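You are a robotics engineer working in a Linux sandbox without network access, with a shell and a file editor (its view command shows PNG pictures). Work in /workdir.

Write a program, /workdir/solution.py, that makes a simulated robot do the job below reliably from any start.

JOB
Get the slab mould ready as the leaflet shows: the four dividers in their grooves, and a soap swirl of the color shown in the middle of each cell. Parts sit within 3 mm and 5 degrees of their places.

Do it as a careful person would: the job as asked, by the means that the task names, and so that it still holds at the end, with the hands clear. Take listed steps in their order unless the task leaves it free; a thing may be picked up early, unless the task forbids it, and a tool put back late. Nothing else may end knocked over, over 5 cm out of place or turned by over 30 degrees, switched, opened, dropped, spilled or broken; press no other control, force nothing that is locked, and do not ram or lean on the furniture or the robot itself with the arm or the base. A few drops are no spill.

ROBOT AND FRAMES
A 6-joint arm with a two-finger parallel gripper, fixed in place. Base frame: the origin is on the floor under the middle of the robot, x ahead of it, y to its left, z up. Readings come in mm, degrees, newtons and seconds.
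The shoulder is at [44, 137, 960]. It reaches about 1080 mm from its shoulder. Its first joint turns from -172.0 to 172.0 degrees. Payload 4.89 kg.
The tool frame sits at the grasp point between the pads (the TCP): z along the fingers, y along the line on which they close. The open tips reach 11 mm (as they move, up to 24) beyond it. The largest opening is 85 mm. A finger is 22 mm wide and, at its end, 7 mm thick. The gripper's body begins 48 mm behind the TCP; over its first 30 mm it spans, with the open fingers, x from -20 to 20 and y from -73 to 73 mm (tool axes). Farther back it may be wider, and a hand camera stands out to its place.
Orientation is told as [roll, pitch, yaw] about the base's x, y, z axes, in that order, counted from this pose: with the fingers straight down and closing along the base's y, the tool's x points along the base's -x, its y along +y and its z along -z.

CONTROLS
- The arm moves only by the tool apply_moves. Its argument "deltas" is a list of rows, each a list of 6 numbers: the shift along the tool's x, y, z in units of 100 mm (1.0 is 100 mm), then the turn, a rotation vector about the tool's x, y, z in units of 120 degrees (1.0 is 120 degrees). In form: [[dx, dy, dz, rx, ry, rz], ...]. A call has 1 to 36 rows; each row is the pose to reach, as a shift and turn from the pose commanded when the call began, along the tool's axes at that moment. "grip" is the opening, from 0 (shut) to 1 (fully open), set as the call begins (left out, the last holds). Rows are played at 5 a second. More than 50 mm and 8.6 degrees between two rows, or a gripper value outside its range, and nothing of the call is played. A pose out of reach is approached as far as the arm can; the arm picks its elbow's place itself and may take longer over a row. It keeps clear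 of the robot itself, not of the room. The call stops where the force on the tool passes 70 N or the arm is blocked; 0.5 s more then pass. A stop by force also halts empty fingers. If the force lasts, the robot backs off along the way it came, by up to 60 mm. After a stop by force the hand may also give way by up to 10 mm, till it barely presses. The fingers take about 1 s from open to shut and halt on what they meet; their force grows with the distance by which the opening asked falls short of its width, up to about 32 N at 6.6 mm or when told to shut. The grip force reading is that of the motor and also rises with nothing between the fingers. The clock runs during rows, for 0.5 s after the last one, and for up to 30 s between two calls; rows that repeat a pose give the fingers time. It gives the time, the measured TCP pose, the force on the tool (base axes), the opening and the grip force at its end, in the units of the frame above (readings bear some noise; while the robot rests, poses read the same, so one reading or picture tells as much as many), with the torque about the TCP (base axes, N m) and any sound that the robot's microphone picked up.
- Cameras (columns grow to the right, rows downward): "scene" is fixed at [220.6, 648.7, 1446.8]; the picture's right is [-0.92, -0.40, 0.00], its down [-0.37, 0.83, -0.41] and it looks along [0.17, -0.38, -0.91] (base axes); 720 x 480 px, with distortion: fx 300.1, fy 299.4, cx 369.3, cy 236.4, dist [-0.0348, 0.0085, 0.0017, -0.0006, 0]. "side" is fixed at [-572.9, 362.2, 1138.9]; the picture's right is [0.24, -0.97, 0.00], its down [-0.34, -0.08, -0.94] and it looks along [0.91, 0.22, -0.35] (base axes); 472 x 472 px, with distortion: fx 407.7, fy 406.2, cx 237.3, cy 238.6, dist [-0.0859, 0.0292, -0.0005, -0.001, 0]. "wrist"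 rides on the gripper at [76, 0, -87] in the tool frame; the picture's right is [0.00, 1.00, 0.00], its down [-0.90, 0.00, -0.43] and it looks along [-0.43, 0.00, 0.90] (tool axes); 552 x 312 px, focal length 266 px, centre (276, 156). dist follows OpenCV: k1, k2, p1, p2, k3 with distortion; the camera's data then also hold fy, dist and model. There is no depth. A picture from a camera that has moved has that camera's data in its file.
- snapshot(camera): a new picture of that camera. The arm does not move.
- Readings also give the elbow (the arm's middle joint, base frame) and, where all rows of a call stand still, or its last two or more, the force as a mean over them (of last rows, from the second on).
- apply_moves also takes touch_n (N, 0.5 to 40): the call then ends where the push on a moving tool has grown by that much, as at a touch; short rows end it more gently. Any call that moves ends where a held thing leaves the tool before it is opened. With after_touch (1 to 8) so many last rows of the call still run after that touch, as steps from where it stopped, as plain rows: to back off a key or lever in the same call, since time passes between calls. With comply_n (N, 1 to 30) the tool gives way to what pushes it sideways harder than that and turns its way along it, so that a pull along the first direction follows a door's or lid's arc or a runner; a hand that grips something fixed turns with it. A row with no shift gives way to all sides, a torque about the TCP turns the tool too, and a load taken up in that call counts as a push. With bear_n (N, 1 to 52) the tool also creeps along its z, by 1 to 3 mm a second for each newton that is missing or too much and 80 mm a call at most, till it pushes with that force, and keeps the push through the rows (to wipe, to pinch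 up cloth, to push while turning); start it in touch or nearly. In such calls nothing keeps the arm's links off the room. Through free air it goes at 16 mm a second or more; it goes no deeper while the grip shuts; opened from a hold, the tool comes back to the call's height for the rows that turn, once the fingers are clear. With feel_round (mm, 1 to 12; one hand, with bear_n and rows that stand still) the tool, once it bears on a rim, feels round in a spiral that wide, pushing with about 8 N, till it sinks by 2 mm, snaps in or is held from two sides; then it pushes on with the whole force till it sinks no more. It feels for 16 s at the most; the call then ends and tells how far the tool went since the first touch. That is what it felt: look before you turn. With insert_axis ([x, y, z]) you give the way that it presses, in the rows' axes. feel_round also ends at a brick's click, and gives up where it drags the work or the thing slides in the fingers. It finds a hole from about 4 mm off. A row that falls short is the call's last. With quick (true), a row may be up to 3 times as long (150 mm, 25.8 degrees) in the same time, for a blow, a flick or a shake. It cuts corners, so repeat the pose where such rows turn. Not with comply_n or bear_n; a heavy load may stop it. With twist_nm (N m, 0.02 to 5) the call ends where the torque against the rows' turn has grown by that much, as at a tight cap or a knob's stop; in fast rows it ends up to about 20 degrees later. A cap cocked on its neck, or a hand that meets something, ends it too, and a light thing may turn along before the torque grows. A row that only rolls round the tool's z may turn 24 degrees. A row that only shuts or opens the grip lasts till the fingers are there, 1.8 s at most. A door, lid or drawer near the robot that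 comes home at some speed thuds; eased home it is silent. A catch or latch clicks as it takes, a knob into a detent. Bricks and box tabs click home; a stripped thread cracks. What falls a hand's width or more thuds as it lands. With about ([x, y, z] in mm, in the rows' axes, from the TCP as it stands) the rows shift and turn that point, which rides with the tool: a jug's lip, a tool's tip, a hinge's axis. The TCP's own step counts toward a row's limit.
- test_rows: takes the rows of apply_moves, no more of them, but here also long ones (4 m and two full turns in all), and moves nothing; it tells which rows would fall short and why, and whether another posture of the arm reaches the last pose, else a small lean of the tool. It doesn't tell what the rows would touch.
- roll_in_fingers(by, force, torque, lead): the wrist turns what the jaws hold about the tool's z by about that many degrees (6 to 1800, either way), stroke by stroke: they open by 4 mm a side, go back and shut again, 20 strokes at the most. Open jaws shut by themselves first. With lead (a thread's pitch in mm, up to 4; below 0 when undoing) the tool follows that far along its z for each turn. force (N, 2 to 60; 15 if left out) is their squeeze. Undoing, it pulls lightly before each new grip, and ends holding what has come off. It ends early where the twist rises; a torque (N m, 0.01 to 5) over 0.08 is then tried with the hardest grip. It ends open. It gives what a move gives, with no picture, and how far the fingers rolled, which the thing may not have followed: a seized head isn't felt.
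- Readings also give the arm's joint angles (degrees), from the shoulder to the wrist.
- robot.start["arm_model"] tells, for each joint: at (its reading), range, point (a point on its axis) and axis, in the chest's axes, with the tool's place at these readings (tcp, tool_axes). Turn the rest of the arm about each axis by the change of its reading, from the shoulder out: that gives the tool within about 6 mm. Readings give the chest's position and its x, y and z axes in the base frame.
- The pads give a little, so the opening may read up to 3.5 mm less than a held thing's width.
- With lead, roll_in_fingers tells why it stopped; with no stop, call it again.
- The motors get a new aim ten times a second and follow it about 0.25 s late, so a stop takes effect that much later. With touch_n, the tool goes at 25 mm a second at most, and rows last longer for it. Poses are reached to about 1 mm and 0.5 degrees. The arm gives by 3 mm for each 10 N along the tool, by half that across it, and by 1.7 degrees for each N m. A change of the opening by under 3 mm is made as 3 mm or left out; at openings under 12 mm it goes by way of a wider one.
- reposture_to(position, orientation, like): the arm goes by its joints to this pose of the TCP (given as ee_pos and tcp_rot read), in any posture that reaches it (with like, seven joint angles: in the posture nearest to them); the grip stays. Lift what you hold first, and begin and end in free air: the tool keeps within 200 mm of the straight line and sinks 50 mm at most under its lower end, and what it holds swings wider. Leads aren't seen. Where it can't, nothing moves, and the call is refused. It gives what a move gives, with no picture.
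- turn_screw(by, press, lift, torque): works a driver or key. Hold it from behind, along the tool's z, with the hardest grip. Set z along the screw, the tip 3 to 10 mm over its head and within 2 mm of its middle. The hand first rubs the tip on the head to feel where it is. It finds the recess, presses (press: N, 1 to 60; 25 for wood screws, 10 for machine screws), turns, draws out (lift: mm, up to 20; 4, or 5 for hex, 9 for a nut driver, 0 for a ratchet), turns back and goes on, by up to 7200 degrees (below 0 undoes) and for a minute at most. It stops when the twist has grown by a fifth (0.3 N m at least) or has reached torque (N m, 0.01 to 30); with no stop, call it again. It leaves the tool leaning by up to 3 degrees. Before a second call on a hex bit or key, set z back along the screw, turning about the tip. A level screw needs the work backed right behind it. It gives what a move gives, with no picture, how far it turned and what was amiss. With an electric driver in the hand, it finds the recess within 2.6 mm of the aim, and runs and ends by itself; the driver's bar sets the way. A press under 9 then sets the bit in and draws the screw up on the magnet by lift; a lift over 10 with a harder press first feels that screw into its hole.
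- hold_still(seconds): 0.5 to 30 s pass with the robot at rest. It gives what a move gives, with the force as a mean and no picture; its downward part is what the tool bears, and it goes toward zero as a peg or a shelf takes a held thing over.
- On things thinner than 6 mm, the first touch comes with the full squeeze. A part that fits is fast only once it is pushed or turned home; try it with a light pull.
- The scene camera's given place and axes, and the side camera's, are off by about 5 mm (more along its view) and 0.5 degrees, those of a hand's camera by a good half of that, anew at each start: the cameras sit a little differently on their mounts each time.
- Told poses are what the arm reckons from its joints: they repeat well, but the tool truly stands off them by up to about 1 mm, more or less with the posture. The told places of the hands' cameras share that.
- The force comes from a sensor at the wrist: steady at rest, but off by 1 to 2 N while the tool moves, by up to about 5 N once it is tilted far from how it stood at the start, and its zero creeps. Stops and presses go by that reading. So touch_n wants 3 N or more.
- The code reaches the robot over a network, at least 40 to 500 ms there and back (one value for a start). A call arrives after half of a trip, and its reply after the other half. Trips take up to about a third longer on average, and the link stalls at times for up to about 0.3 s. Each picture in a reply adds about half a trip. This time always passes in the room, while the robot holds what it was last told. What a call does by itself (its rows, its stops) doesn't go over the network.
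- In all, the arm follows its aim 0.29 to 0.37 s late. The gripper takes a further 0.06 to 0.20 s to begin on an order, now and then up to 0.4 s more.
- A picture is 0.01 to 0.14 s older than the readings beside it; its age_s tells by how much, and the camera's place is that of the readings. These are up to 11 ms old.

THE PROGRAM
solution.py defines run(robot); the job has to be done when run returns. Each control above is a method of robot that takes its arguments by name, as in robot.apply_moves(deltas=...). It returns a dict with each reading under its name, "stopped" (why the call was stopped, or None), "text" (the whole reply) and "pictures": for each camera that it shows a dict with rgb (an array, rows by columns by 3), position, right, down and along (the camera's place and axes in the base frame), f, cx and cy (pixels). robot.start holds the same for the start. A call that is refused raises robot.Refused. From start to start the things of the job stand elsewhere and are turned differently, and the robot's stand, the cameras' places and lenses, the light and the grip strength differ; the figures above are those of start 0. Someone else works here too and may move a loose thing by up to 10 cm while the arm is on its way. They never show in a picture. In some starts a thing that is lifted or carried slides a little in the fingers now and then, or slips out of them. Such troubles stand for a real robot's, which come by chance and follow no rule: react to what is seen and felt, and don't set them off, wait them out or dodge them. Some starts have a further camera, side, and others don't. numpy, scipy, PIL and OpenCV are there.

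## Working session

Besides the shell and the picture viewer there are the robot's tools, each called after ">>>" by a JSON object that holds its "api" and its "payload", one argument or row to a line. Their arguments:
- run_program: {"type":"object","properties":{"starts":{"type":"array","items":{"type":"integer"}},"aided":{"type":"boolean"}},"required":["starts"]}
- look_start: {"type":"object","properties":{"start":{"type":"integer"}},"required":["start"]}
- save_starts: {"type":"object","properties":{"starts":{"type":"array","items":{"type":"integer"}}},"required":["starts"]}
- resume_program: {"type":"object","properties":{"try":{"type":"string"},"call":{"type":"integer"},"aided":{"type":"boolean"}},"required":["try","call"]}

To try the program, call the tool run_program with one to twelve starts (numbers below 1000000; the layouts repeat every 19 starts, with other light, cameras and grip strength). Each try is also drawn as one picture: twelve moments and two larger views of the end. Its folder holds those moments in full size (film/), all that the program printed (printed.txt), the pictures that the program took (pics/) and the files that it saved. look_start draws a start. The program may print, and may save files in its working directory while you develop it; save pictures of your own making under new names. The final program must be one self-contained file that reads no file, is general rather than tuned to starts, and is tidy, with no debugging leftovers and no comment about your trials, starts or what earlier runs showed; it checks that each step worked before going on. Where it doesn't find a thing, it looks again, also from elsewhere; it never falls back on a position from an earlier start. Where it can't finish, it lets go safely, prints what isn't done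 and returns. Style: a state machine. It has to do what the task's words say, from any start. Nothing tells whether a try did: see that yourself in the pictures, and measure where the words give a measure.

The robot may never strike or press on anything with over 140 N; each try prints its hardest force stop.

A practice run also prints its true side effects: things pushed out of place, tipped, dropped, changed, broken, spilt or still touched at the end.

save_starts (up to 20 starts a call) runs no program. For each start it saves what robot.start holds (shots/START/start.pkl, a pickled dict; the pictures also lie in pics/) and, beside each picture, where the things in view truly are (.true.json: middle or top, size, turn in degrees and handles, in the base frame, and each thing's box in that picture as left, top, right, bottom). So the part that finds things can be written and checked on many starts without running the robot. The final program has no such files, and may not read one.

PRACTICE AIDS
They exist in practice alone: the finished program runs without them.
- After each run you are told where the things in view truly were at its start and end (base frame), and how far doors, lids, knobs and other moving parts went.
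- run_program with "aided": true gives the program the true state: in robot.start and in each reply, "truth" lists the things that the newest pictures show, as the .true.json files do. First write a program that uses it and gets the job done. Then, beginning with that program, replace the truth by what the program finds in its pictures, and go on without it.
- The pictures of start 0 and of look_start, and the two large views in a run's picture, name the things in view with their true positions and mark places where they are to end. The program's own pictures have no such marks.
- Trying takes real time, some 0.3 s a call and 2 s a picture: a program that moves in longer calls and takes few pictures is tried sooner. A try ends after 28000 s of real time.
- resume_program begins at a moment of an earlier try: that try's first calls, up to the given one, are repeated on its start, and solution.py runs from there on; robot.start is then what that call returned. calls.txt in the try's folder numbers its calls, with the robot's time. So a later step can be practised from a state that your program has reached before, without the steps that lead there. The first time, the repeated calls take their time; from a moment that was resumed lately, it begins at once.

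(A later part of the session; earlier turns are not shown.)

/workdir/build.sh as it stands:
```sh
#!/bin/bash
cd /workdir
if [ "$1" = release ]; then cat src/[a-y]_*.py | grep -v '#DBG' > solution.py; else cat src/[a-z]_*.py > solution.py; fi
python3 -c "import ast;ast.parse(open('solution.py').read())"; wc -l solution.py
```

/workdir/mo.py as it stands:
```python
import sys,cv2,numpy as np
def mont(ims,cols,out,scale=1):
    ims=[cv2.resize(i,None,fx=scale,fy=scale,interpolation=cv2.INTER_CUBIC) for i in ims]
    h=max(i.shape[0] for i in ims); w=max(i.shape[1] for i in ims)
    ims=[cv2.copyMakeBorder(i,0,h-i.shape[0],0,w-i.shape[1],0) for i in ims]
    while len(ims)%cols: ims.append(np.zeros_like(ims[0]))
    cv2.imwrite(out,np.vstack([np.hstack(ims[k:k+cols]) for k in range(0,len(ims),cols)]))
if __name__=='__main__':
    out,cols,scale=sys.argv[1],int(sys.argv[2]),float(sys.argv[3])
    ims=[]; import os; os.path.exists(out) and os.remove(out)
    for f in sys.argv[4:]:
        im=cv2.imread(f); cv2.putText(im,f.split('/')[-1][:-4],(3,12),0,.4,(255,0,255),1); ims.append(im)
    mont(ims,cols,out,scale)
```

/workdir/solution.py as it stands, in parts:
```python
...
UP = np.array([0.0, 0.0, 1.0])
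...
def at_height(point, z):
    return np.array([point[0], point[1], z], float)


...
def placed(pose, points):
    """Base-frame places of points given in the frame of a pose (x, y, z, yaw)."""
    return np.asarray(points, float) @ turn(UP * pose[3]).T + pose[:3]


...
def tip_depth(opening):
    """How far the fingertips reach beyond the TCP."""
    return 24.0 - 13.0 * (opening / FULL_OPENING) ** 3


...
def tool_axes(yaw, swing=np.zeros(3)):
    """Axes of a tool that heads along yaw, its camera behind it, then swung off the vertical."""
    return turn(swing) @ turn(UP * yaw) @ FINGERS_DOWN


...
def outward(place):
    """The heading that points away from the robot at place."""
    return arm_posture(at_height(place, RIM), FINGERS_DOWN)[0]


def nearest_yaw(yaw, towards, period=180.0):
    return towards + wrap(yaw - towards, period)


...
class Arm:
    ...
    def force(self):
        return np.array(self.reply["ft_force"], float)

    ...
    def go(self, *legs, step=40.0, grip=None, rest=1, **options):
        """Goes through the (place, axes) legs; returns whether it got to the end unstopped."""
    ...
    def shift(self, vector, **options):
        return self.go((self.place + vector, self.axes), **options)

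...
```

```bash
cd /workdir && cat src/a_head.py src/f_arm.py src/f_grips.py src/z_dbg.py
```

```text
"""Sets up the slab mould: four dividers into their grooves, a swirl into each cell.

Lengths are in mm and angles in degrees, in the robot's base frame unless said otherwise.
"""
from collections import Counter, namedtuple
from itertools import combinations

import cv2
import numpy as np
from scipy.ndimage import gaussian_filter1d, map_coordinates
from scipy.optimize import least_squares
from scipy.spatial.transform import Rotation

# The kit. The mould's own axes are u (along its long side) and v.
TABLE = 740.0
BOARD = TABLE + 6.0
BOARD_HALF = (110.0, 130.0)
RIM = TABLE + 37.0
FLOOR = TABLE + 11.0
WALL_HALF = (114.0, 93.0)       # to the inner face of the wooden walls
WALL, LINER, GROOVE = 9.0, 5.0, 5.0
PITCH = (74.0, 60.0)            # of the cells
LENGTH = {"long": 226.0, "short": 184.0}
THICK, TALL = 4.0, 40.0
SWIRL_RADIUS, SWIRL_TALL = 15.0, 22.0

# The leaflet's view from above, with u to the right and v up.
PLAN = (("red", "yellow", "green"),
        ("yellow", "green", "red"),
        ("green", "red", "yellow"))

FULL_OPENING = 85.0
UP = np.array([0.0, 0.0, 1.0])


# ---------------------------------------------------------------- geometry

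def heading(yaw):
    return np.array([np.cos(np.radians(yaw)), np.sin(np.radians(yaw)), 0.0])


def bearing(vector):
    return float(np.degrees(np.arctan2(vector[1], vector[0])))


def wrap(angle, period=360.0):
    return (angle + period / 2) % period - period / 2


def unit(vector):
    return vector / np.linalg.norm(vector, axis=-1, keepdims=True)


def turn(rotvec):
    return Rotation.from_rotvec(rotvec, degrees=True).as_matrix()


def angle_between(a, b):
    return float(np.degrees(np.arccos(np.clip(unit(a) @ unit(b), -1, 1))))


def swing_between(a, b):
    """The shortest turn from direction a to direction b, as a rotation vector."""
    return unit(np.cross(a, b) + (1e-12, 0.0, 0.0)) * angle_between(a, b)


def at_height(point, z):
    return np.array([point[0], point[1], z], float)


def gap(a, b):
    """Distance between two points as seen from above."""
    return float(np.hypot(a[0] - b[0], a[1] - b[1]))


def placed(pose, points):
    """Base-frame places of points given in the frame of a pose (x, y, z, yaw)."""
    return np.asarray(points, float) @ turn(UP * pose[3]).T + pose[:3]


def local(pose, points):
    return (np.asarray(points, float) - pose[:3]) @ turn(UP * pose[3])


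# ---------------------------------------------------------------- the arm

FINGERS_DOWN = np.diag([-1.0, 1.0, -1.0])
FIRST_AXIS = np.array([60.0, 0.0, 960.0])


def tool_axes(yaw, swing=np.zeros(3)):
    """Axes of a tool that heads along yaw, its camera behind it, then swung off the vertical."""
    return turn(swing) @ turn(UP * yaw) @ FINGERS_DOWN


def leaning(yaw, lean):
    """The swing that makes the fingers point ahead along yaw by lean."""
    return heading(yaw - 90) * lean


def arm_posture(place, axes):
    """The first joint's angle and the stretch from shoulder to wrist at this tool pose."""
    wrist = place - 242.0 * axes[:, 2] - FIRST_AXIS
    swivel = bearing(wrist) - np.degrees(np.arcsin(133.3 / max(np.hypot(*wrist[:2]), 140.0)))
    wrist = wrist - 100.0 * unit(np.cross(axes[:, 2], heading(swivel + 90)))
    return swivel, float(np.hypot(wrist @ heading(swivel), wrist[2]))


def outward(place):
    """The heading that points away from the robot at place."""
    return arm_posture(at_height(place, RIM), FINGERS_DOWN)[0]


def nearest_yaw(yaw, towards, period=180.0):
    return towards + wrap(yaw - towards, period)


def in_reach(place, axes):
    return arm_posture(place, axes)[1] < 803.0


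class Arm:
    """Moves the tool along straight legs and keeps track of its commanded pose."""

    def __init__(self, robot):
        self.robot = robot
        self.reply = robot.start
        self.place, self.axes = self.measured()

    def measured(self):
        turned = Rotation.from_euler("xyz", self.reply["tcp_rot"], degrees=True).as_matrix()
        return np.array(self.reply["ee_pos"], float), turned @ FINGERS_DOWN

    @property
    def opening(self):
        return self.reply["grip_width"]

    @property
    def force(self):
        return np.array(self.reply["ft_force"], float)

    @staticmethod
    def parameters(place, axes):
        """Place, swing and yaw, with the yaw on the branch that the last joint can take."""
        swing = swing_between(-UP, axes[:, 2])
        yaw = bearing(-(turn(-swing) @ axes[:, 0]))
        return np.r_[place, swing, nearest_yaw(yaw, arm_posture(place, axes)[0], 360.0)]

    def go(self, *legs, step=40.0, grip=None, rest=1, **options):
        """Goes through the (place, axes) legs; returns whether it got to the end unstopped."""
        here, poses = self.parameters(self.place, self.axes), []
        for place, axes in legs:
            there = self.parameters(np.asarray(place, float), axes)
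            change = there - here
            count = max(np.linalg.norm(change[:3]) / step,
                        (np.linalg.norm(change[3:6]) + abs(change[6])) / 8.0, 1.0)
            for share in np.linspace(0, 1, int(np.ceil(count - 1e-6)) + 1)[1:]:
                between = here + share * change
                poses.append((between[:3], tool_axes(between[6], between[3:6])))
            here = there
        poses += poses[-1:] * rest
        if grip is not None:
            options["grip"] = float(np.clip(grip / FULL_OPENING, 0, 1))
        return all(self.play(poses[k:k + 36], options) for k in range(0, len(poses), 36))

    def play(self, poses, options):
        rows = [np.r_[(place - self.place) @ self.axes / 100,
                      Rotation.from_matrix(self.axes.T @ axes).as_rotvec(degrees=True) / 120].tolist()
                for place, axes in poses]
        self.reply = self.robot.apply_moves(deltas=rows, **options)
        place, axes = self.measured()
        start, (self.place, self.axes) = self.place, poses[-1]
        way = self.place - start
        arrived = not self.reply["stopped"] and np.linalg.norm(place - self.place) < 5
        if not arrived:
            self.place = start + unit(way + 1e-9) * ((place - start) @ unit(way + 1e-9))
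        slip = Rotation.from_matrix(axes @ self.axes.T).as_rotvec(degrees=True)
        if np.linalg.norm(place - self.place) > 3 or np.linalg.norm(slip) > 1.5:
            self.place, self.axes = place, axes
        elif arrived and np.linalg.norm(way) > 30:
            self.place = self.place + 0.3 * (place - self.place)
            self.axes = turn(0.3 * slip) @ self.axes
        return arrived

    def shift(self, vector, **options):
        return self.go((self.place + vector, self.axes), **options)

    def set_grip(self, opening, rest=5):
        self.shift(np.zeros(3), grip=opening, rest=rest)



# ---------------------------------------------------------------- ways to take hold

# place is the shallowest that the TCP may be for a hold; width is what the fingers then shut on.
Grip = namedtuple("Grip", "place axes opening width cost")
SCOOP_LEAN = 52.0
SWIRL_DEPTH = 18.0              # of a held swirl's middle, along the fingers


def hand_points(grip):
    """Points of the hand that may meet something as it takes a grip."""
    inner, depth = grip.opening / 2, tip_depth(grip.opening)
    fingers = [(x, y, depth) for x in range(-11, 12, 4) for y in np.linspace(inner + 7, grip.width / 2 + 1, 6)]
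    fingers += [(x, y, depth - up) for up in range(6, 37, 6) for x in (-11, 0, 11)
                for y in (inner, inner + 7 + up ** 2 / 150)]
    body = [(x, y, z) for x in (-20, 0, 20) for y, z in ((inner + 25, -15), (58, -40), (72, -50))]
    half = np.array(fingers + body + [(60, 20, -62), (100, 20, -70)], float)
    return grip.place + np.r_[half, half * [1, -1, 1]] @ grip.axes.T


def wrist_spin(place, axes):
    """How far the last joint is from its middle, or infinity where the arm cannot take the pose."""
    spin = abs(Arm.parameters(place, axes)[6] - arm_posture(place, axes)[0])
    return spin if spin < 150 and in_reach(place + 30.0 * UP, axes) else np.inf


def upright_lean(axis):
    """The lean of the tool that stands up a swirl with this axis in the tool frame."""
    return -nearest_yaw(np.degrees(np.arctan2(axis[0], -axis[2])), 120.0, 360.0)


def swirl_grips(swirl):
    """Grips across a swirl's round side and, if it lies on that, by its ends."""
    grips = []
    for yaw in bearing(swirl.axis) + np.arange(0.0, 360.0, 10.0):
        askew = abs(heading(yaw + 90) @ swirl.axis)
        if 0.15 < askew < 0.96:
            continue
        for lean in range(-30, 37, 2):
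            axes = tool_axes(yaw, leaning(yaw, lean))
            place = swirl.centre - (SWIRL_DEPTH + 0.08 * abs(lean)) * axes[:, 2]
            if askew > 0.5:
                width, cost = SWIRL_TALL, 125.0 + abs(lean)
            else:
                width, cost = 2 * SWIRL_RADIUS, abs(upright_lean(swirl.axis @ axes)) + 100 * askew
            cost += 0.03 * wrist_spin(place, axes) + 0.2 * abs(lean)
            if cost < 200:
                grips += [Grip(place + off * axes[:, 0], axes, width + play, width, cost + 2 * (11 - play + abs(off)))
                          for play in (11.0, 5.0) for off in ((0.0, -4.0, 4.0) if lean == 0 else (0.0,))]
    return grips


def plate_grips(kind, plate):
    """Grips along a divider: by the faces at its upper edge, and by its two long edges."""
    along = plate.axes[:, 0]
    down = unit(along * along[2] - UP)
    rise = plate.axes[:, 2] * -np.sign(plate.axes[:, 2] @ down)
    tilt = angle_between(rise, -down)
    forms = []
    for lean in range(0, 41, 10):
        if -5 < tilt - lean < 40:
            way = turn(along * np.copysign(lean, np.cross(rise, down) @ along)) @ down
            slant = 18.0 / np.cos(np.radians(tilt - lean))
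            middle = (TALL - slant) / 2 * rise + 2.0 * way
            forms.append((middle, way, 20.0 + slant * np.sin(np.radians(abs(tilt - lean))), THICK,
                          0.6 * lean + 0.03 * (tilt - lean) ** 2))
    if tilt > 45:
        width = TALL * np.sin(np.radians(tilt))
        forms.append((down * (TALL / 2 * np.cos(np.radians(tilt))), down, width + 18.0, width,
                      0.04 * (90 - tilt) ** 2))
    return [Grip(plate.centre + station * along + tip - tip_depth(opening) * way,
                 np.c_[sign * along, np.cross(way, sign * along), way], opening, width, cost + 0.2 * abs(station))
            for tip, way, opening, width, cost in forms for sign in (-1, 1)
            for station in np.arange(-70.0, 71.0, 10.0) * LENGTH[kind] / 184.0]


def scoop_pose(corner, out):
    """The tool pose whose lower finger, as it shuts, sweeps up just past a wall's outer top corner."""
    lean = turn(np.cross(UP, out) * SCOOP_LEAN)
    way, across, along = lean @ -UP, lean @ -out, np.cross(out, UP)
    poses = []
    for pitch in range(0, 51, 10):
        for ahead in (along, -along):
            axes = lean @ tool_axes(bearing(ahead), leaning(bearing(ahead), -pitch))
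            tip = corner + 13.0 * across - (2.5 + 11.0 * np.sin(np.radians(pitch))) * way
            place = tip - tip_depth(0.0) * axes[:, 2]
            cramped = max(330.0 - gap(place - 242.0 * axes[:, 2], FIRST_AXIS), 0.0)
            spin = abs(Arm.parameters(place, axes)[6] - arm_posture(place, axes)[0])
            poses.append((pitch + 5 * cramped + 0.2 * spin + 5 * max(spin - 125, 0), place, axes))
    return min(poses, key=lambda pose: pose[0])[1:]


def log(*a):
    with open('log.txt','a') as f: print(*a,file=f)
    if any(k in str(a[0]) for k in ('XLOST','failed')): print(*a)
def dbg(self,name):
    p,a=self.arm.measured()
    return [(((np.array(t['centre'])-p)@a).round(1),t['tilt']) for t in self.truth if t['name'].endswith(name) and t['centre'][2]>800]

def dump(self,views,found):
    import pickle
    n=DUMPS[0]; DUMPS[0]+=1
    T=[]
    for v in views:
        T+=[t for t in v.truth if t['name']==self.slot.kind+' divider' and t not in T]
    pickle.dump(dict(kind=self.slot.kind,mount=self.mount,balance=self.balance,far=[v.raw for v in views],near=[],truth=T,mould=self.mould),open(f'drop{n:02d}.pkl','wb'))
    s=''
    for sc,p in found[:3]:
        t=min(T,key=lambda t:np.linalg.norm(t['centre']-p.centre)) if T else None
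        e=np.linalg.norm(t['centre']-p.centre) if T else 99
        s+=f" | {sc:.2f} {p.centre.round()} "+(f"e={e:.1f} tilt {angle_between(p.axes[:,2],UP):.0f}/{t['tilt']}" if e<12 else 'x')
    log('  plates',n,s)

DUMPS=[0,0]
def dumps(self,rough):
    import pickle
    n=DUMPS[1]; DUMPS[1]+=1
    T=[t for v in self.views for t in v.truth if t['name'].startswith(rough.colour)]
    pickle.dump(dict(rough=tuple(rough),mount=self.mount,balance=self.balance,far=[v.raw for v in self.views],truth=min(T,key=lambda t:gap(t['centre'],rough.centre)) if T else None,mould=self.mould),open(f'sw{n:02d}.pkl','wb'))
```

```bash
cd /workdir && cat src/e_swirl.py src/b_view.py; cat x_sw.py x_drop.py sl.sh
```

```text
# ---------------------------------------------------------------- swirls

Swirl = namedtuple("Swirl", "colour centre axis")
SPIRAL_START, SPIRAL_PITCH, SPIRAL_TURNS = 1.95, 4.08, 2.5


def swirl_rims(centre, axis):
    ring = SWIRL_RADIUS * np.array([heading(yaw) for yaw in range(0, 360, 12)])
    rims = np.r_[ring + SWIRL_TALL / 2 * UP, ring - SWIRL_TALL / 2 * UP]
    return centre + rims @ turn(swing_between(UP, axis)).T


def colour_masks(rgb):
    """Where a picture shows soap of each colour, glare and white spiral included."""
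    warmth, redness = tints(cv2.blur(rgb, (5, 5)))
    yellowness = warmth - redness
    masks = {"red": redness > 0.17 + 1.2 * np.abs(yellowness),
             "yellow": (yellowness > 0.22) & (redness > 0.0) & (redness < 0.31 * yellowness),
             "green": (redness < -0.08) & (yellowness > 0.03)}
    return {colour: cv2.morphologyEx(cv2.erode(mask.astype(np.uint8), disc(1)), cv2.MORPH_CLOSE, disc(3))
            for colour, mask in masks.items()}


def spiral_model():
    """Points on a swirl's top, and how white the spiral makes each."""
    ticks = np.arange(-13.6, 13.7, 0.8)
    points = np.array([(x, y, 0.0) for x in ticks for y in ticks if np.hypot(x, y) < 13.7])
    t = np.linspace(0, SPIRAL_TURNS, 900)
    line = (SPIRAL_START + SPIRAL_PITCH * t)[:, None] * np.c_[
        np.cos(2 * np.pi * t), np.sin(2 * np.pi * t), 0 * t]
    off = np.linalg.norm(points[:, None] - line, axis=2).min(1)
    return points, np.exp(-off ** 2 / 2)


SPIRAL_POINTS, SPIRAL_WHITE = spiral_model()


def spiral_scores(view, top, axis, reach):
    """Maps of the plane through top: likeness to the spiral, its spin, and each pixel's place."""
    face, step = turn(swing_between(UP, axis)), 0.7
    ticks = np.arange(-int((reach + 13) / step), int((reach + 13) / step) + 1) * step
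    x, y = np.meshgrid(ticks, ticks)
    places = np.stack([x, y, 0 * x], -1) @ face.T + top
    uv = view.project(places).astype(np.float32)
    white = np.log(cv2.remap(view.rgb[..., 2], uv[..., 0], uv[..., 1], cv2.INTER_LINEAR,
                             borderMode=cv2.BORDER_CONSTANT, borderValue=np.nan) + 30)
    white = np.nan_to_num(white - cv2.GaussianBlur(white, (9, 9), 2.5)).astype(np.float32)
    x, y = np.meshgrid(np.arange(-18, 19) * step, np.arange(-18, 19) * step)
    r = np.hypot(x, y)
    window = ((r > 2) & (r < 11.5)).astype(np.float32)
    wave = window * np.exp(1j * (2 * np.pi * (r - SPIRAL_START) / SPIRAL_PITCH - np.arctan2(y, x)))
    reply = cv2.filter2D(white, -1, wave.real) + 1j * cv2.filter2D(white, -1, wave.imag)
    power = np.maximum(cv2.filter2D(white * white, -1, window), 0) + 2e-4 * window.sum()
    score = np.abs(reply) / np.sqrt(power * window.sum() / 2)
    score[np.linalg.norm(places - top, axis=2) > reach] = 0
    return score, -np.degrees(np.angle(reply)), places


def spiral_match(view, top, axis, reach):
    """The best likeness to the spiral in the plane through top: (score, place, face's axes)."""
    score, spin, places = spiral_scores(view, top, axis, reach)
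    best = np.unravel_index(score.argmax(), score.shape)
    return float(score[best]), places[best], turn(swing_between(UP, axis)) @ turn(UP * spin[best])


def summits(score, least, radius):
    """The (row, column) of a map's peaks over least, no two within radius."""
    score, found = score.astype(np.float32), []
    while score.max() > least:
        found.append(np.unravel_index(score.argmax(), score.shape))
        cv2.circle(score, (int(found[-1][1]), int(found[-1][0])), radius, 0.0, -1)
    return found


def find_swirls(view, centre, reach, known=()):
    """Rough places of swirls other than the known: spirals, and patches of soap colour without one."""
    score, _, places = spiral_scores(view, at_height(centre, BOARD + SWIRL_TALL), UP, reach)
    found = [Swirl(paint_colour(view, places[spot], UP), places[spot] - UP * SWIRL_TALL / 2, UP)
             for spot in summits(score, 0.6, 40)]
    found = [swirl for swirl in found if all(gap(swirl.centre, other.centre) > 15 for other in known)]
    places = view.plan(at_height(centre, BOARD + SWIRL_TALL / 2), reach, 1.0)[1]
    uv = view.project(places).astype(np.float32)
    for colour, mask in colour_masks(view.rgb).items():
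        for swirl in [*found, *known]:
            outline = cv2.convexHull(view.project(swirl_rims(swirl.centre, swirl.axis)).astype(np.int32))
            cv2.fillPoly(mask, [outline], 0)
            cv2.polylines(mask, [outline], True, 0, 7)
        patches = cv2.remap(mask.astype(np.float32), uv[..., 0], uv[..., 1], cv2.INTER_LINEAR)
        found += [Swirl(colour, places[spot], UP)
                  for spot in summits(cv2.GaussianBlur(patches, (0, 0), 9.0), 0.33, 32)]
    return found


def fit_spiral(view, top, face, slack):
    """Refines a spiral's pose; its height may change by about slack. Gives likeness, top, axis."""
    model = (SPIRAL_WHITE - SPIRAL_WHITE.mean()) / SPIRAL_WHITE.std()
    ray = unit(top - view.origin)
    frame = turn(swing_between(UP, -ray))

    def posed(x):
        return top + frame @ x[:3], turn(4 * x[3:]) @ face

    def shades(x):
        place, axes = posed(x)
        uv = view.project(SPIRAL_POINTS @ axes.T + place)
        return map_coordinates(view.rgb[..., 2], uv.T[::-1], order=1, cval=np.nan)

    shown = np.isfinite(shades(np.zeros(6)))
    if shown.mean() < 0.6:
        return 0.0, top, face[:, 2]
    ramp = np.linalg.qr(np.c_[SPIRAL_POINTS[shown, :2], np.ones(shown.sum())])[0]

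    def levelled(values):
        values = np.nan_to_num(values[shown] - np.nanmean(values[shown]))
        return unit(values - ramp @ (ramp.T @ values) + 1e-9)

    wanted = levelled(model)
    x = least_squares(lambda x: np.r_[levelled(shades(x)) - wanted, 0.03 * x[2] / slack],
                      np.zeros(6), max_nfev=30, jac="3-point").x
    place, axes = posed(x)
    return float(levelled(shades(x)) @ wanted), place, axes[:, 2]


def fit_swirl(view, guess, reach, tilts=(0.0,), slack=5.0):
    """The swirl near guess, from the spiral on its nearer end, or None; tilts are tried all round.

    The spiral runs through the soap, so it looks mirrored on the lower end."""
    end = np.sign(guess.axis @ (view.origin - guess.centre)) * SWIRL_TALL / 2
    tried = [turn(swing_between(UP, guess.axis)) @ turn(tilt * heading(yaw)) @ UP
             for tilt in tilts for yaw in (range(0, 360, 45) if tilt else (0,))]
    matches = sorted((spiral_match(view, guess.centre + end * guess.axis, axis, reach) for axis in tried),
                     key=lambda match: -match[0])
    fits = [fit_spiral(view, place, face, slack) for score, place, face in matches[:3] if score > 0.4]
    fits = [fit for fit in fits if angle_between(fit[2], guess.axis) < max(tilts) + 22]
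    if not fits:
        return None
    likeness, top, axis = max(fits, key=lambda fit: fit[0])
    fit_swirl.l=likeness  #DBG
    this_way, mirrored = (spiral_match(view, top, way, 3.0)[0] for way in (axis, -axis))
    if likeness < 0.6 or mirrored > this_way:
        return None
    return Swirl(paint_colour(view, top, axis), top - end * axis, axis)


def paint_colour(view, top, axis):
    face = SPIRAL_POINTS @ turn(swing_between(UP, axis)).T + top
    colours = np.nan_to_num(view.colours(face))
    r, g, b = colours[np.argsort(np.ptp(colours, axis=1))[-250:]].mean(0)
    hue = np.degrees(np.arctan2(np.sqrt(3) * (g - b), 2 * r - g - b))
    return "red" if hue < 25 else "yellow" if hue < 80 else "green"


def locate_swirl(views, rough):
    """A swirl that lies in any way near rough, from its outline in several views, or None."""
    masks = [colour_masks(view.rgb)[rough.colour] for view in views]
    ticks = np.arange(-46.0, 47.0, 2.0)
    places = np.stack(np.meshgrid(ticks + rough.centre[0], ticks + rough.centre[1],
                                  np.arange(TABLE + 11.0, RIM + 38.0, 3.0)), -1).reshape(-1, 3)
    cover = np.mean([map_coordinates(cv2.GaussianBlur(mask.astype(np.float32), (0, 0), 10.0),
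                                     view.project(places).T[::-1], order=1) for view, mask in zip(views, masks)], 0)
    if cover.max() < 0.35:
        return None
    centre = places[np.argmax(cover - 0.006 * np.linalg.norm((places - rough.centre)[:, :2], axis=1))]

    ways = np.array([heading(yaw)[:2] for yaw in range(0, 360, 10)]).T
    outlines = []
    for view, mask in zip(views, masks):
        pixels = np.argwhere(mask)[:, ::-1]
        near = 20.0 * view.focal[0] / ((centre - view.origin) @ view.axes[:, 2])
        pixels = pixels[np.linalg.norm(pixels - view.project(centre), axis=1) < 1.15 * near]
        if len(pixels) > 150:
            outlines.append((view, (pixels @ ways).max(0) + 0.5))
    if len(outlines) < 2:
        return None

    def misfits(x, start):
        rims = swirl_rims(x[:3], turn(3 * x[3:]) @ start)
        over = np.concatenate([seen - (view.project(rims) @ ways).max(0) for view, seen in outlines])
        return np.r_[np.where(over > 0, over, 0.5 * over), 0.01 * x[3:]]

    def likeness(centre, axis):
        """How well the spirals on the ends bear out a pose."""
        facing = [unit(view.origin - centre) @ axis for view in views]
        return sum(spiral_match(view, centre + np.sign(f) * SWIRL_TALL / 2 * axis, axis, 3.0)[0] ** 2
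                   for view, f in zip(views, facing) if abs(f) > 0.2)

    fits = []
    for start in [UP] + [unit(heading(yaw) + (0.2 if yaw % 60 else 1.3) * UP) for yaw in range(0, 360, 30)]:
        fit = least_squares(misfits, np.r_[centre, 0, 0, 0], args=(start,), loss="cauchy", f_scale=0.7, max_nfev=40)
        axis = turn(3 * fit.x[3:]) @ start
        fits += [(fit.cost / len(outlines) - 2 * likeness(fit.x[:3], way), Swirl(rough.colour, fit.x[:3], way))
                 for way in (axis, -axis)]
    swirl = min(fits, key=lambda fit: fit[0])[1]
    squarest = max(views, key=lambda view: abs(unit(view.origin - swirl.centre) @ swirl.axis))
    return (abs(swirl.axis[2]) > 0.5 and fit_swirl(squarest, swirl, 4.0, slack=3.0)) or swirl

# ---------------------------------------------------------------- pictures

class View:
    """A picture with its camera model; mount is a correction (shift, turn) of the told pose."""

    def __init__(self, picture, mount=np.zeros(6)):
        self.rgb = np.array(picture["rgb"], np.float32)
        axes = np.stack([picture["right"], picture["down"], picture["along"]], 1)
        self.told = np.array(picture["position"], float), Rotation.from_matrix(axes).as_matrix()
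        self.focal = np.array([picture["f"], picture.get("fy", picture["f"])], float)
        self.middle = np.array([picture["cx"], picture["cy"]], float) - 0.5
        self.dist = np.array(picture.get("dist", np.zeros(5)), float)
        self.remount(mount)

    def remount(self, mount):
        origin, axes = self.told
        self.origin, self.axes = origin + axes @ mount[:3], axes @ turn(mount[3:])

    def project(self, points):
        d = (points - self.origin) @ self.axes
        depth = np.maximum(d[..., 2], 1e-3)
        x, y = np.clip(d[..., 0] / depth, -3, 3), np.clip(d[..., 1] / depth, -3, 3)
        if self.dist.any():
            k1, k2, p1, p2, k3 = self.dist
            r = np.minimum(x * x + y * y, 3.5)
            gain = 1 + r * (k1 + r * (k2 + r * k3))
            x, y = (x * gain + 2 * p1 * x * y + p2 * (r + 2 * x * x),
                    y * gain + p1 * (r + 2 * y * y) + 2 * p2 * x * y)
        return np.stack([x, y], -1) * self.focal + self.middle

    def pixels(self, uv):
        """Colours at picture places; NaN outside the picture and on the hand."""
        return np.stack([map_coordinates(self.rgb[..., k], [uv[..., 1], uv[..., 0]],
                                         order=1, cval=np.nan) for k in range(3)], -1)

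    def colours(self, points):
        return self.pixels(self.project(points))

    def plan(self, centre, reach, step):
        """The level plane through centre as a picture, with the place of each of its pixels."""
        ticks = np.arange(-int(reach / step), int(reach / step) + 1) * step
        x, y = np.meshgrid(ticks, ticks)
        places = np.stack([x, y, np.zeros_like(x)], -1) + centre
        uv = self.project(places).astype(np.float32)
        image = cv2.remap(self.rgb, uv[..., 0], uv[..., 1], cv2.INTER_LINEAR,
                          borderMode=cv2.BORDER_CONSTANT, borderValue=(np.nan,) * 3)
        return image, places


class HandView(View):
    """A picture from the wrist, with the fingers blanked out; tool is the TCP's (place, axes)."""

    CAMERA_PLACE = np.array([76.5, 0.0, -86.9])
    CAMERA_AXES = np.array([[0.0, -0.9028, -0.4301], [1.0, 0.0, 0.0], [0.0, -0.4301, 0.9028]])
    # Outline of a finger and its links in pixels from its tip, outward and down: shut and open.
    OUTLINE = np.array([[(0, 0), (14, 0), (31, 10), (38, 56), (52, 66), (92, 62), (220, 150),
                         (0, 150), (0, 40)],
                        [(0, 0), (21, 0), (51, 12), (76, 41), (99, 72), (150, 79), (245, 150),
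                         (40, 150), (-3, 36)]], float)

    def __init__(self, picture, mount, balance, opening, margin):
        super().__init__(picture, mount)
        self.rgb *= balance
        axes = self.told[1] @ self.CAMERA_AXES.T
        self.tool = self.told[0] - axes @ self.CAMERA_PLACE, axes
        share = np.clip(opening / FULL_OPENING, 0, 1)
        outline = (1 - share) * self.OUTLINE[0] + share * self.OUTLINE[1]
        hand = np.zeros(self.rgb.shape[:2], np.uint8)
        for side in (-1, 1):
            tip = self.project(self.from_tool([11.0, side * opening / 2, tip_depth(opening) - 2]))
            cv2.fillPoly(hand, [np.round(tip + outline * [side, 1]).astype(np.int32)], 1)
        self.rgb[cv2.dilate(hand, disc(margin)) > 0] = np.nan

    def from_tool(self, points):
        return np.asarray(points, float) @ self.tool[1].T + self.tool[0]

    def to_tool(self, points):
        return (np.asarray(points, float) - self.tool[0]) @ self.tool[1]


def tip_depth(opening):
    """How far the fingertips reach beyond the TCP."""
    return 24.0 - 13.0 * (opening / FULL_OPENING) ** 3


def disc(radius):
    return cv2.getStructuringElement(cv2.MORPH_ELLIPSE, (2 * radius + 1,) * 2)


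def tints(rgb):
    """Warmth (red over blue) and redness (red over green); neither depends on brightness."""
    r, g, b = np.moveaxis(np.log(np.maximum(rgb, 0) + 4.0), -1, 0)
    return r - b, r - g


def find_outlines(view, centre, reach, half, flanks, step=3.0, count=1):
    """Rectangles whose outline is wood-coloured against flanks, given as (mm outward, weight).

    Returns (score, pose) pairs, best first."""
    image, _ = view.plan(centre, reach * 1.2, step)
    warmth = tints(image)[0]
    mid = warmth.shape[0] // 2
    best, best_yaw = np.full(warmth.shape, -9.0, np.float32), np.zeros(warmth.shape)

    def turned(values, yaw, border):
        matrix = cv2.getRotationMatrix2D((mid, mid), yaw, 1.0)
        return cv2.warpAffine(values, matrix, values.shape, borderValue=border)

    for yaw in np.arange(0.0, 180.0, 3.0):
        level = turned(warmth, yaw, np.nan)
        sides = []
        for axis in (0, 1):
            span = 2 * int(half[1 - axis] / step) + 1
            for sign in (-1, 1):
                contrast = sum(weight * np.nan_to_num(np.clip(
                    level - np.roll(level, -sign * round(out / step), 1 - axis), -0.35, 0.35))
                    for out, weight in flanks) / 0.35
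                along = cv2.blur(contrast, (1, span) if axis == 0 else (span, 1))
                sides.append(np.roll(along, -sign * round(half[axis] / step), 1 - axis))
        score = turned(0.7 * np.mean(sides, 0) + 0.3 * np.min(sides, 0), -yaw, -9.0)
        best_yaw[score > best] = yaw
        best = np.maximum(best, score)
    found = []
    for _ in range(count):
        row, col = np.unravel_index(best.argmax(), best.shape)
        place = centre + step * np.array([col - mid, row - mid, 0.0])
        found.append((float(best[row, col]), np.r_[place, best_yaw[row, col]]))
        cv2.circle(best, (int(col), int(row)), int(150 / step), -9.0, -1)
    return found


def find_mould(view, centre, reach, count=1):
    """Rough poses of things at the height of centre that look like the mould's rim, best first."""
    half = [h + WALL / 2 for h in WALL_HALF]
    found = find_outlines(view, centre[:3], reach, half, ((-9.0, 0.7), (12.0, 0.3)), count=count)
    return [(score, pose) for score, pose in found if score > 0.3]


def find_boards(view, centre, reach):
    """Rough poses of the board with the dividers and the one with the swirls, by name."""
    half = [h - 6.0 for h in BOARD_HALF]
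    boards = {}
    for score, pose in find_outlines(view, at_height(centre, BOARD), reach, half,
                                     ((12.0, 1.0),), count=4):
        if score < 0.3:
            break
        image = view.plan(at_height(pose, BOARD + 12.0), 105.0, 2.0)[0]
        warmth, redness = (t[np.isfinite(t)] for t in tints(image))
        if warmth.size < 2000:
            continue
        blue = np.percentile(warmth, 75) - np.percentile(warmth, 2)
        green, red = np.abs(np.percentile(redness, [1, 99]) - np.median(redness))
        if red > 0.42 and green > 0.28:
            boards.setdefault("swirls", pose)
        elif blue > 0.64 and green < 0.42:
            boards.setdefault("dividers", pose)
    return boards


class T(Job):
    """drops each swirl once, somewhere on its way"""
    nd=0
    def set_swirl(self):
        arm=self.arm
        if not hasattr(self,'rng'): self.rng=np.random.default_rng(int(abs(self.mould[0])*1e3)%1000+SEED); self.done=set()
        if len(self.open_cells) in self.done: return Job.set_swirl(self)
        self.done.add(len(self.open_cells))
        rng=self.rng; n=self.nd; self.nd+=1
        yaw=nearest_yaw(self.mould[3]+90,outward(self.mould))
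        goal=placed(self.mould,self.cell)
        way=unit(at_height(goal-arm.place,0))
        goal=placed(self.mould,(rng.choice([-37,37])+rng.uniform(-10,10),rng.uniform(-80,80),0) if n%2 else (rng.uniform(-100,100),rng.choice([-30,30])+rng.uniform(-10,10),0))
        ax=tool_axes(yaw); goal[2]=CARRY_SWIRL
        self.travel(goal-50*way,ax,CARRY_SWIRL)
        arm.go((goal,ax)); arm.set_grip(45)
        log('DROP',n,local(self.mould,goal)[:2].round())
        return self.lose_swirl
def run(robot):
    np.set_printoptions(precision=1,suppress=True,linewidth=170)
    T(robot).run()
SEED=0

class T(Job):
    """drops each divider on its way, several times"""
    def carry_divider(self):
        return self.drop() if self.tries['drops',self.slot]<N else Job.carry_divider(self)
    def line_up_divider(self):
        if self.tries['drops',self.slot]<N:
            log('RECOVERED after',self.tries['picking up a divider'],'seeks')
            return self.drop()
        if self.tries['picking up a divider']: log('RECOVERED after',self.tries['picking up a divider'],'seeks'); self.tries['picking up a divider']=0
        return Job.line_up_divider(self)
    def choose_swirl(self): return None
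    def fetch_divider(self):
        self.origin=None; return Job.fetch_divider(self)
    def drop(self):
        arm=self.arm; kind=self.slot.kind
        self.tries['drops',self.slot]+=1
        for k in list(self.tries):
            if isinstance(k,str) and k!='dump': self.tries[k]=0
        if not hasattr(self,'rng'): self.rng=np.random.default_rng(int(abs(self.mould[0])*1e3)%1000+SEED)
        goal=self.slot_pose(self.slot); H=RIM+self.rng.uniform(60,85)
        arm.go((at_height(arm.place,H),arm.axes))
        if self.origin is None: self.origin=Arm.parameters(arm.place,arm.axes)
        a=self.origin; b=Arm.parameters(at_height(self.divider_grip(kind,goal),H),tool_axes(goal[3])); a[2]=H
        f=self.rng.uniform(0.05,1.0); L=np.linalg.norm((b-a)[:3]); n=int(max(L/22,abs(b[6]-a[6])/6))
        pose=lambda t:((a+t*(b-a))[:3],tool_axes((a+t*(b-a))[6]))
        f0=max(f-2/n,0)
        arm.go(pose(f0),step=25)
        if not self.holds(THICK): return self.recover
        arm.go(pose(min(f0+5/n,1)),step=22,grip=12)
        log('DROP',kind,round(f,2))
        return self.recover
def run(robot):
    np.set_printoptions(precision=1,suppress=True,linewidth=170)
    T(robot).run()
N=2; SEED=0
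#!/bin/bash
# compact swirl log: run start
sed -n '/STATE choose_swirl/,$p' /workdir/runs/$1_start$2/log.txt | grep -v -E "^STATE|in hand|standing|  cell|LOST|swirls \[|MOVED" | sed 's/array//g; s/[][(),]/ /g; s/\.[0-9]*//g; s/  */ /g' | cut -c1-110
```

```bash
cd /workdir && grep -n -E "STATE (fetch_swirl|take_swirl|drag_swirl) 9[4-8][0-9]\." -A3 runs/016_start9/log.txt | cut -c1-200 | head -60; ls runs/016_start9 | head -50 | tr '\n' ' '
```

```text
198:STATE take_swirl 954.8
199-  grip [382.8 514.1 779.7] [ 0.   0.   0.  91.1] 41.0 182 0.0
200-  grasp failed 41.2 11.7
201:STATE fetch_swirl 969.1
202-  swirl ('yellow', array([383. , 514.7, 761.4]), 179.3) [('y', [382.0, 514.0, 762.0], 180)]
203:STATE take_swirl 987.0
204-  grip [383.  514.7 779.4] [ 0.   0.   0.  88.9] 41.0 182 0.0
205:STATE drag_swirl 987.0
206-  drag [383.  514.7 772.4] [-1.6 11.9  0. ] 0.5
207-STATE inspect 1003.8
208-STATE choose_swirl 1005.9
calls.txt film film.png log.txt pics printed.txt solution.py sw00.pkl sw01.pkl sw02.pkl sw03.pkl sw04.pkl sw05.pkl sw06.pkl sw07.pkl sw08.pkl sw09.pkl sw10.pkl sw11.pkl sw12.pkl sw13.pkl sw14.pkl sw15.pkl sw16.pkl sw17.pkl sw18.pkl sw19.pkl sw20.pkl sw21.pkl sw22.pkl sw23.pkl sw24.pkl sw25.pkl sw26.pkl sw27.pkl sw28.pkl sw29.pkl sw30.pkl sw31.pkl sw32.pkl sw33.pkl sw34.pkl sw35.pkl sw36.pkl sw37.pkl sw38.pkl sw39.pkl sw40.pkl sw41.pkl sw42.pkl 
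```

```bash
cd /workdir && sed -n 185,200p runs/016_start9/log.txt | cut -c1-220; grep -E " 9[56][0-9]\.[0-9]" runs/016_start9/calls.txt | cut -c1-260; grep -m3 calibrated runs/016_start9/log.txt; cat dev.py | head -60
```

```text
  lowered [0.1 0.3 5.2] 29.5
STATE fetch_swirl 895.6
  swirl ('yellow', array([580.1, 430.7, 756.6]), 27.6) [('y', [572.0, 430.0, 757.0], 180)]
STATE take_swirl 899.6
  grip [571.2 434.1 774.5] [-10.1 -26.1   0.  -21. ] 41.0 8 0.0
STATE set_swirl 913.5
  in hand [-0.  -0.  19.8] None 29.5 [(array([ 5.1,  0.4, 16. ]), 152)]
  lowered [-0.1 -0.1  1.5] 29.5
  standing None
STATE inspect 934.4
STATE choose_swirl 936.5
STATE fetch_swirl 936.5
  swirl ('yellow', array([382.8, 514.1, 761.7]), 179.5) [('y', [382.0, 514.0, 762.0], 180)]
STATE take_swirl 954.8
  grip [382.8 514.1 779.7] [ 0.   0.   0.  91.1] 41.0 182 0.0
  grasp failed 41.2 11.7
379 950.2 s apply_moves
380 950.7 s snapshot
381 954.8 s apply_moves
382 955.3 s snapshot
383 963.6 s apply_moves
384 967.3 s apply_moves
385 969.1 s apply_moves
  calibrated [-1.   0.2 -3.3 -0.1  0.6  0.2] [304.9 583.2 777.    2.8] 0.4 [0.9 1.  1.1]
import json,glob,time,sys,pickle
import warnings; warnings.filterwarnings('ignore')
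for f in sorted(glob.glob('/workdir/src/[a-f]_*.py')): exec(compile(open(f).read(),f,'exec'))
from mo import mont
np.set_printoptions(precision=2,suppress=True,linewidth=170)
def pic(run,n,cam='wrist'):
    d=f'{run:03d}_*' if isinstance(run,int) else f'{run[0]:03d}_start{run[1]}'
    b=glob.glob(f'/workdir/runs/{d}/pics/{n:03d}_{cam}.json')[0][:-5]
    p=json.load(open(b+'.json')); p['rgb']=cv2.imread(b+'.png')[...,::-1]; return p
def show(v): return np.nan_to_num(v if isinstance(v,np.ndarray) else v.rgb,nan=90)[...,::-1].clip(0,255).astype(np.uint8).copy()
import re
def info(run,s):
    t=open(f'/workdir/runs/{run:03d}_start{s}/log.txt').read()
    m=re.search(r'calibrated \[(.*?)\] \[(.*?)\] \S+ \[(.*?)\]',t)
    return [np.array(g.split(),float) for g in m.groups()]
def pics(run,s): return sorted(int(f.split('/')[-1][:3]) for f in glob.glob(f'/workdir/runs/{run:03d}_start{s}/pics/*wrist.png'))
```

```bash
cd /workdir && cat > x_prof.py <<'EOF'

class T(Job):
    def choose_swirl(self):
        arm=self.arm
        yaw=nearest_yaw(self.mould[3]+90,outward(self.mould))
        for op in (30.0,41.0):
          for c in (8,9,10,11,12,13,14,15,16,17,18):
            u=35-c-op/2
            if u<0: continue
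            p=placed(self.mould,(u,0,0)); ax=tool_axes(yaw)
            arm.go((at_height(arm.place,830),arm.axes),(at_height(p,830),ax),grip=op,rest=4)
            arm.go((at_height(p,770),ax),step=2.0,touch_n=3.0)
            print('y',op,c,round(arm.opening,1),'above tip',round(791-(arm.place[2]-tip_depth(op)),1),arm.force.round(1))
        for c in (12,13,14,15,17,19):
            p=placed(self.mould,(0,28-c,0)); ax=tool_axes(yaw)
            arm.go((at_height(arm.place,830),arm.axes),(at_height(p,830),ax),grip=30.0,rest=4)
            arm.go((at_height(p,770),ax),step=2.0,touch_n=3.0)
            print('x',c,'above tip',round(791-(arm.place[2]-tip_depth(30.0)),1),arm.force.round(1))
        arm.shift(60*UP)
def run(robot):
    T(robot).run()
EOF
./build.sh; cat x_prof.py >> solution.py
```

```text
1889 solution.py
```

>>> {"api": "run_program", "payload": {
  "starts": [9],
  "aided": true
}}

```text
start 9: the program ran to its end; ended at 455 s after 174 calls; force stops 0; side effects: none; picture: runs/017_start9/film.png
truly, at the start (base frame, mm): slab mould middle [304.0, 583.0, 758.0], turned 3.0 degrees; long divider middle [33.0, 520.0, 766.0], turned 98.0 degrees; short divider middle [-66.0, 506.0, 766.0], turned 98.0 degrees; long divider middle [82.0, 527.0, 766.0], turned 98.0 degrees; short divider middle [-17.0, 513.0, 766.0], turned 98.0 degrees; red soap swirl middle [590.0, 454.0, 757.0], turned -75.0 degrees; yellow soap swirl middle [570.0, 518.0, 757.0], turned -28.0 degrees; green soap swirl middle [549.0, 598.0, 757.0], turned 19.0 degrees; yellow soap swirl middle [640.0, 538.0, 757.0], turned 66.0 degrees; green soap swirl middle [619.0, 617.0, 757.0], turned 113.0 degrees; red soap swirl middle [657.0, 465.0, 757.0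], turned 160.0 degrees; green soap swirl middle [700.0, 633.0, 757.0], turned 84.0 degrees; red soap swirl middle [737.0, 495.0, 757.0], turned -160.0 degrees; yellow soap swirl middle [705.0, 561.0, 757.0], turned -59.0 degrees; divider board middle [8.0, 517.0, 749.0], turned 8.0 degrees
truly, at the end (base frame, mm): slab mould middle [304.0, 583.0, 758.0], turned 3.0 degrees; long divider middle [306.0, 553.0, 771.0], turned 3.0 degrees; short divider middle [267.0, 581.0, 771.0], turned 93.0 degrees; long divider middle [303.0, 613.0, 771.0], turned 3.0 degrees; short divider middle [341.0, 584.0, 771.0], turned 93.0 degrees; red soap swirl middle [590.0, 454.0, 757.0], turned -75.0 degrees; yellow soap swirl middle [570.0, 518.0, 757.0], turned -28.0 degrees; green soap swirl middle [549.0, 598.0, 757.0], turned 19.0 degrees; yellow soap swirl middle [640.0, 538.0, 757.0], turned 66.0 degrees; green soap swirl middle [619.0, 617.0, 757.0], turned 113.0 degrees; red soap swirl middle [657.0, 465.0, 757.0], turned 160.0 degrees; green soap swirl middle [700.0, 633.0, 757.0], turned 84.0 degrees; red soap swirl middle [737.0, 495.0, 757.0], turned -160.0 degrees; yellow soap swirl middle [705.0, 561.0, 757.0], turned -59.0 degrees; slab mould leaflet middle [463.0, 877.0, 873.0], turned -4.0 degrees; divider board middle [8.0, 517.0, 749.0], turned 8.0 degrees
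y 30.0 8 30.1 above tip 5.5 [ 0.4 -0.3  0.4]
y 30.0 9 30.1 above tip 5.4 [ 1.  -0.1  0.2]
y 30.0 10 30.1 above tip 5.5 [ 0.7 -0.2 -0.1]
y 30.0 11 30.1 above tip 5.9 [ 1.1 -0.2  0.4]
y 30.0 12 30.1 above tip 5.9 [ 0.7 -0.3  0.4]
y 30.0 13 30.1 above tip 11.2 [ 0.4 -0.1 -0.5]
y 30.0 14 30.1 above tip 38.2 [0.7 0.4 0.4]
y 30.0 15 30.1 above tip 38.3 [ 0.5 -0.4  0.5]
y 30.0 16 30.1 above tip 38.9 [1.  0.  0.3]
y 30.0 17 30.1 above tip 39.4 [0.8 0.3 0.9]
y 30.0 18 30.1 above tip 39.8 [0.2 0.1 0.9]
y 41.0 8 40.9 above tip 5.8 [ 0.9 -0.4  0.3]
y 41.0 9 40.9 above tip 5.8 [0.6 0.2 0.9]
y 41.0 10 40.9 above tip 5.9 [ 0.9 -0.1  0.8]
y 41.0 11 40.9 above tip 6.1 [ 0.6 -0.3 -0.2]
y 41.0 12 40.9 above tip 10.8 [ 0.2 -0.4  0.2]
y 41.0 13 40.9 above tip 11.8 [ 0.8 -0.2 -0.1]
y 41.0 14 40.9 above tip 38.5 [ 0.7 -0.3  0.3]
x 12 above tip 40.1 [0.7 0.  0.4]
x 13 above tip 39.8 [ 0.6 -0.5  0.5]
x 14 above tip 39.9 [0.5 0.2 0.6]
x 15 above tip 40.0 [ 0.5 -0.2  0.4]
x 17 above tip 39.7 [ 0.4 -0.1  0.3]
x 19 above tip 39.8 [ 0.6 -0.1  0.9]
```

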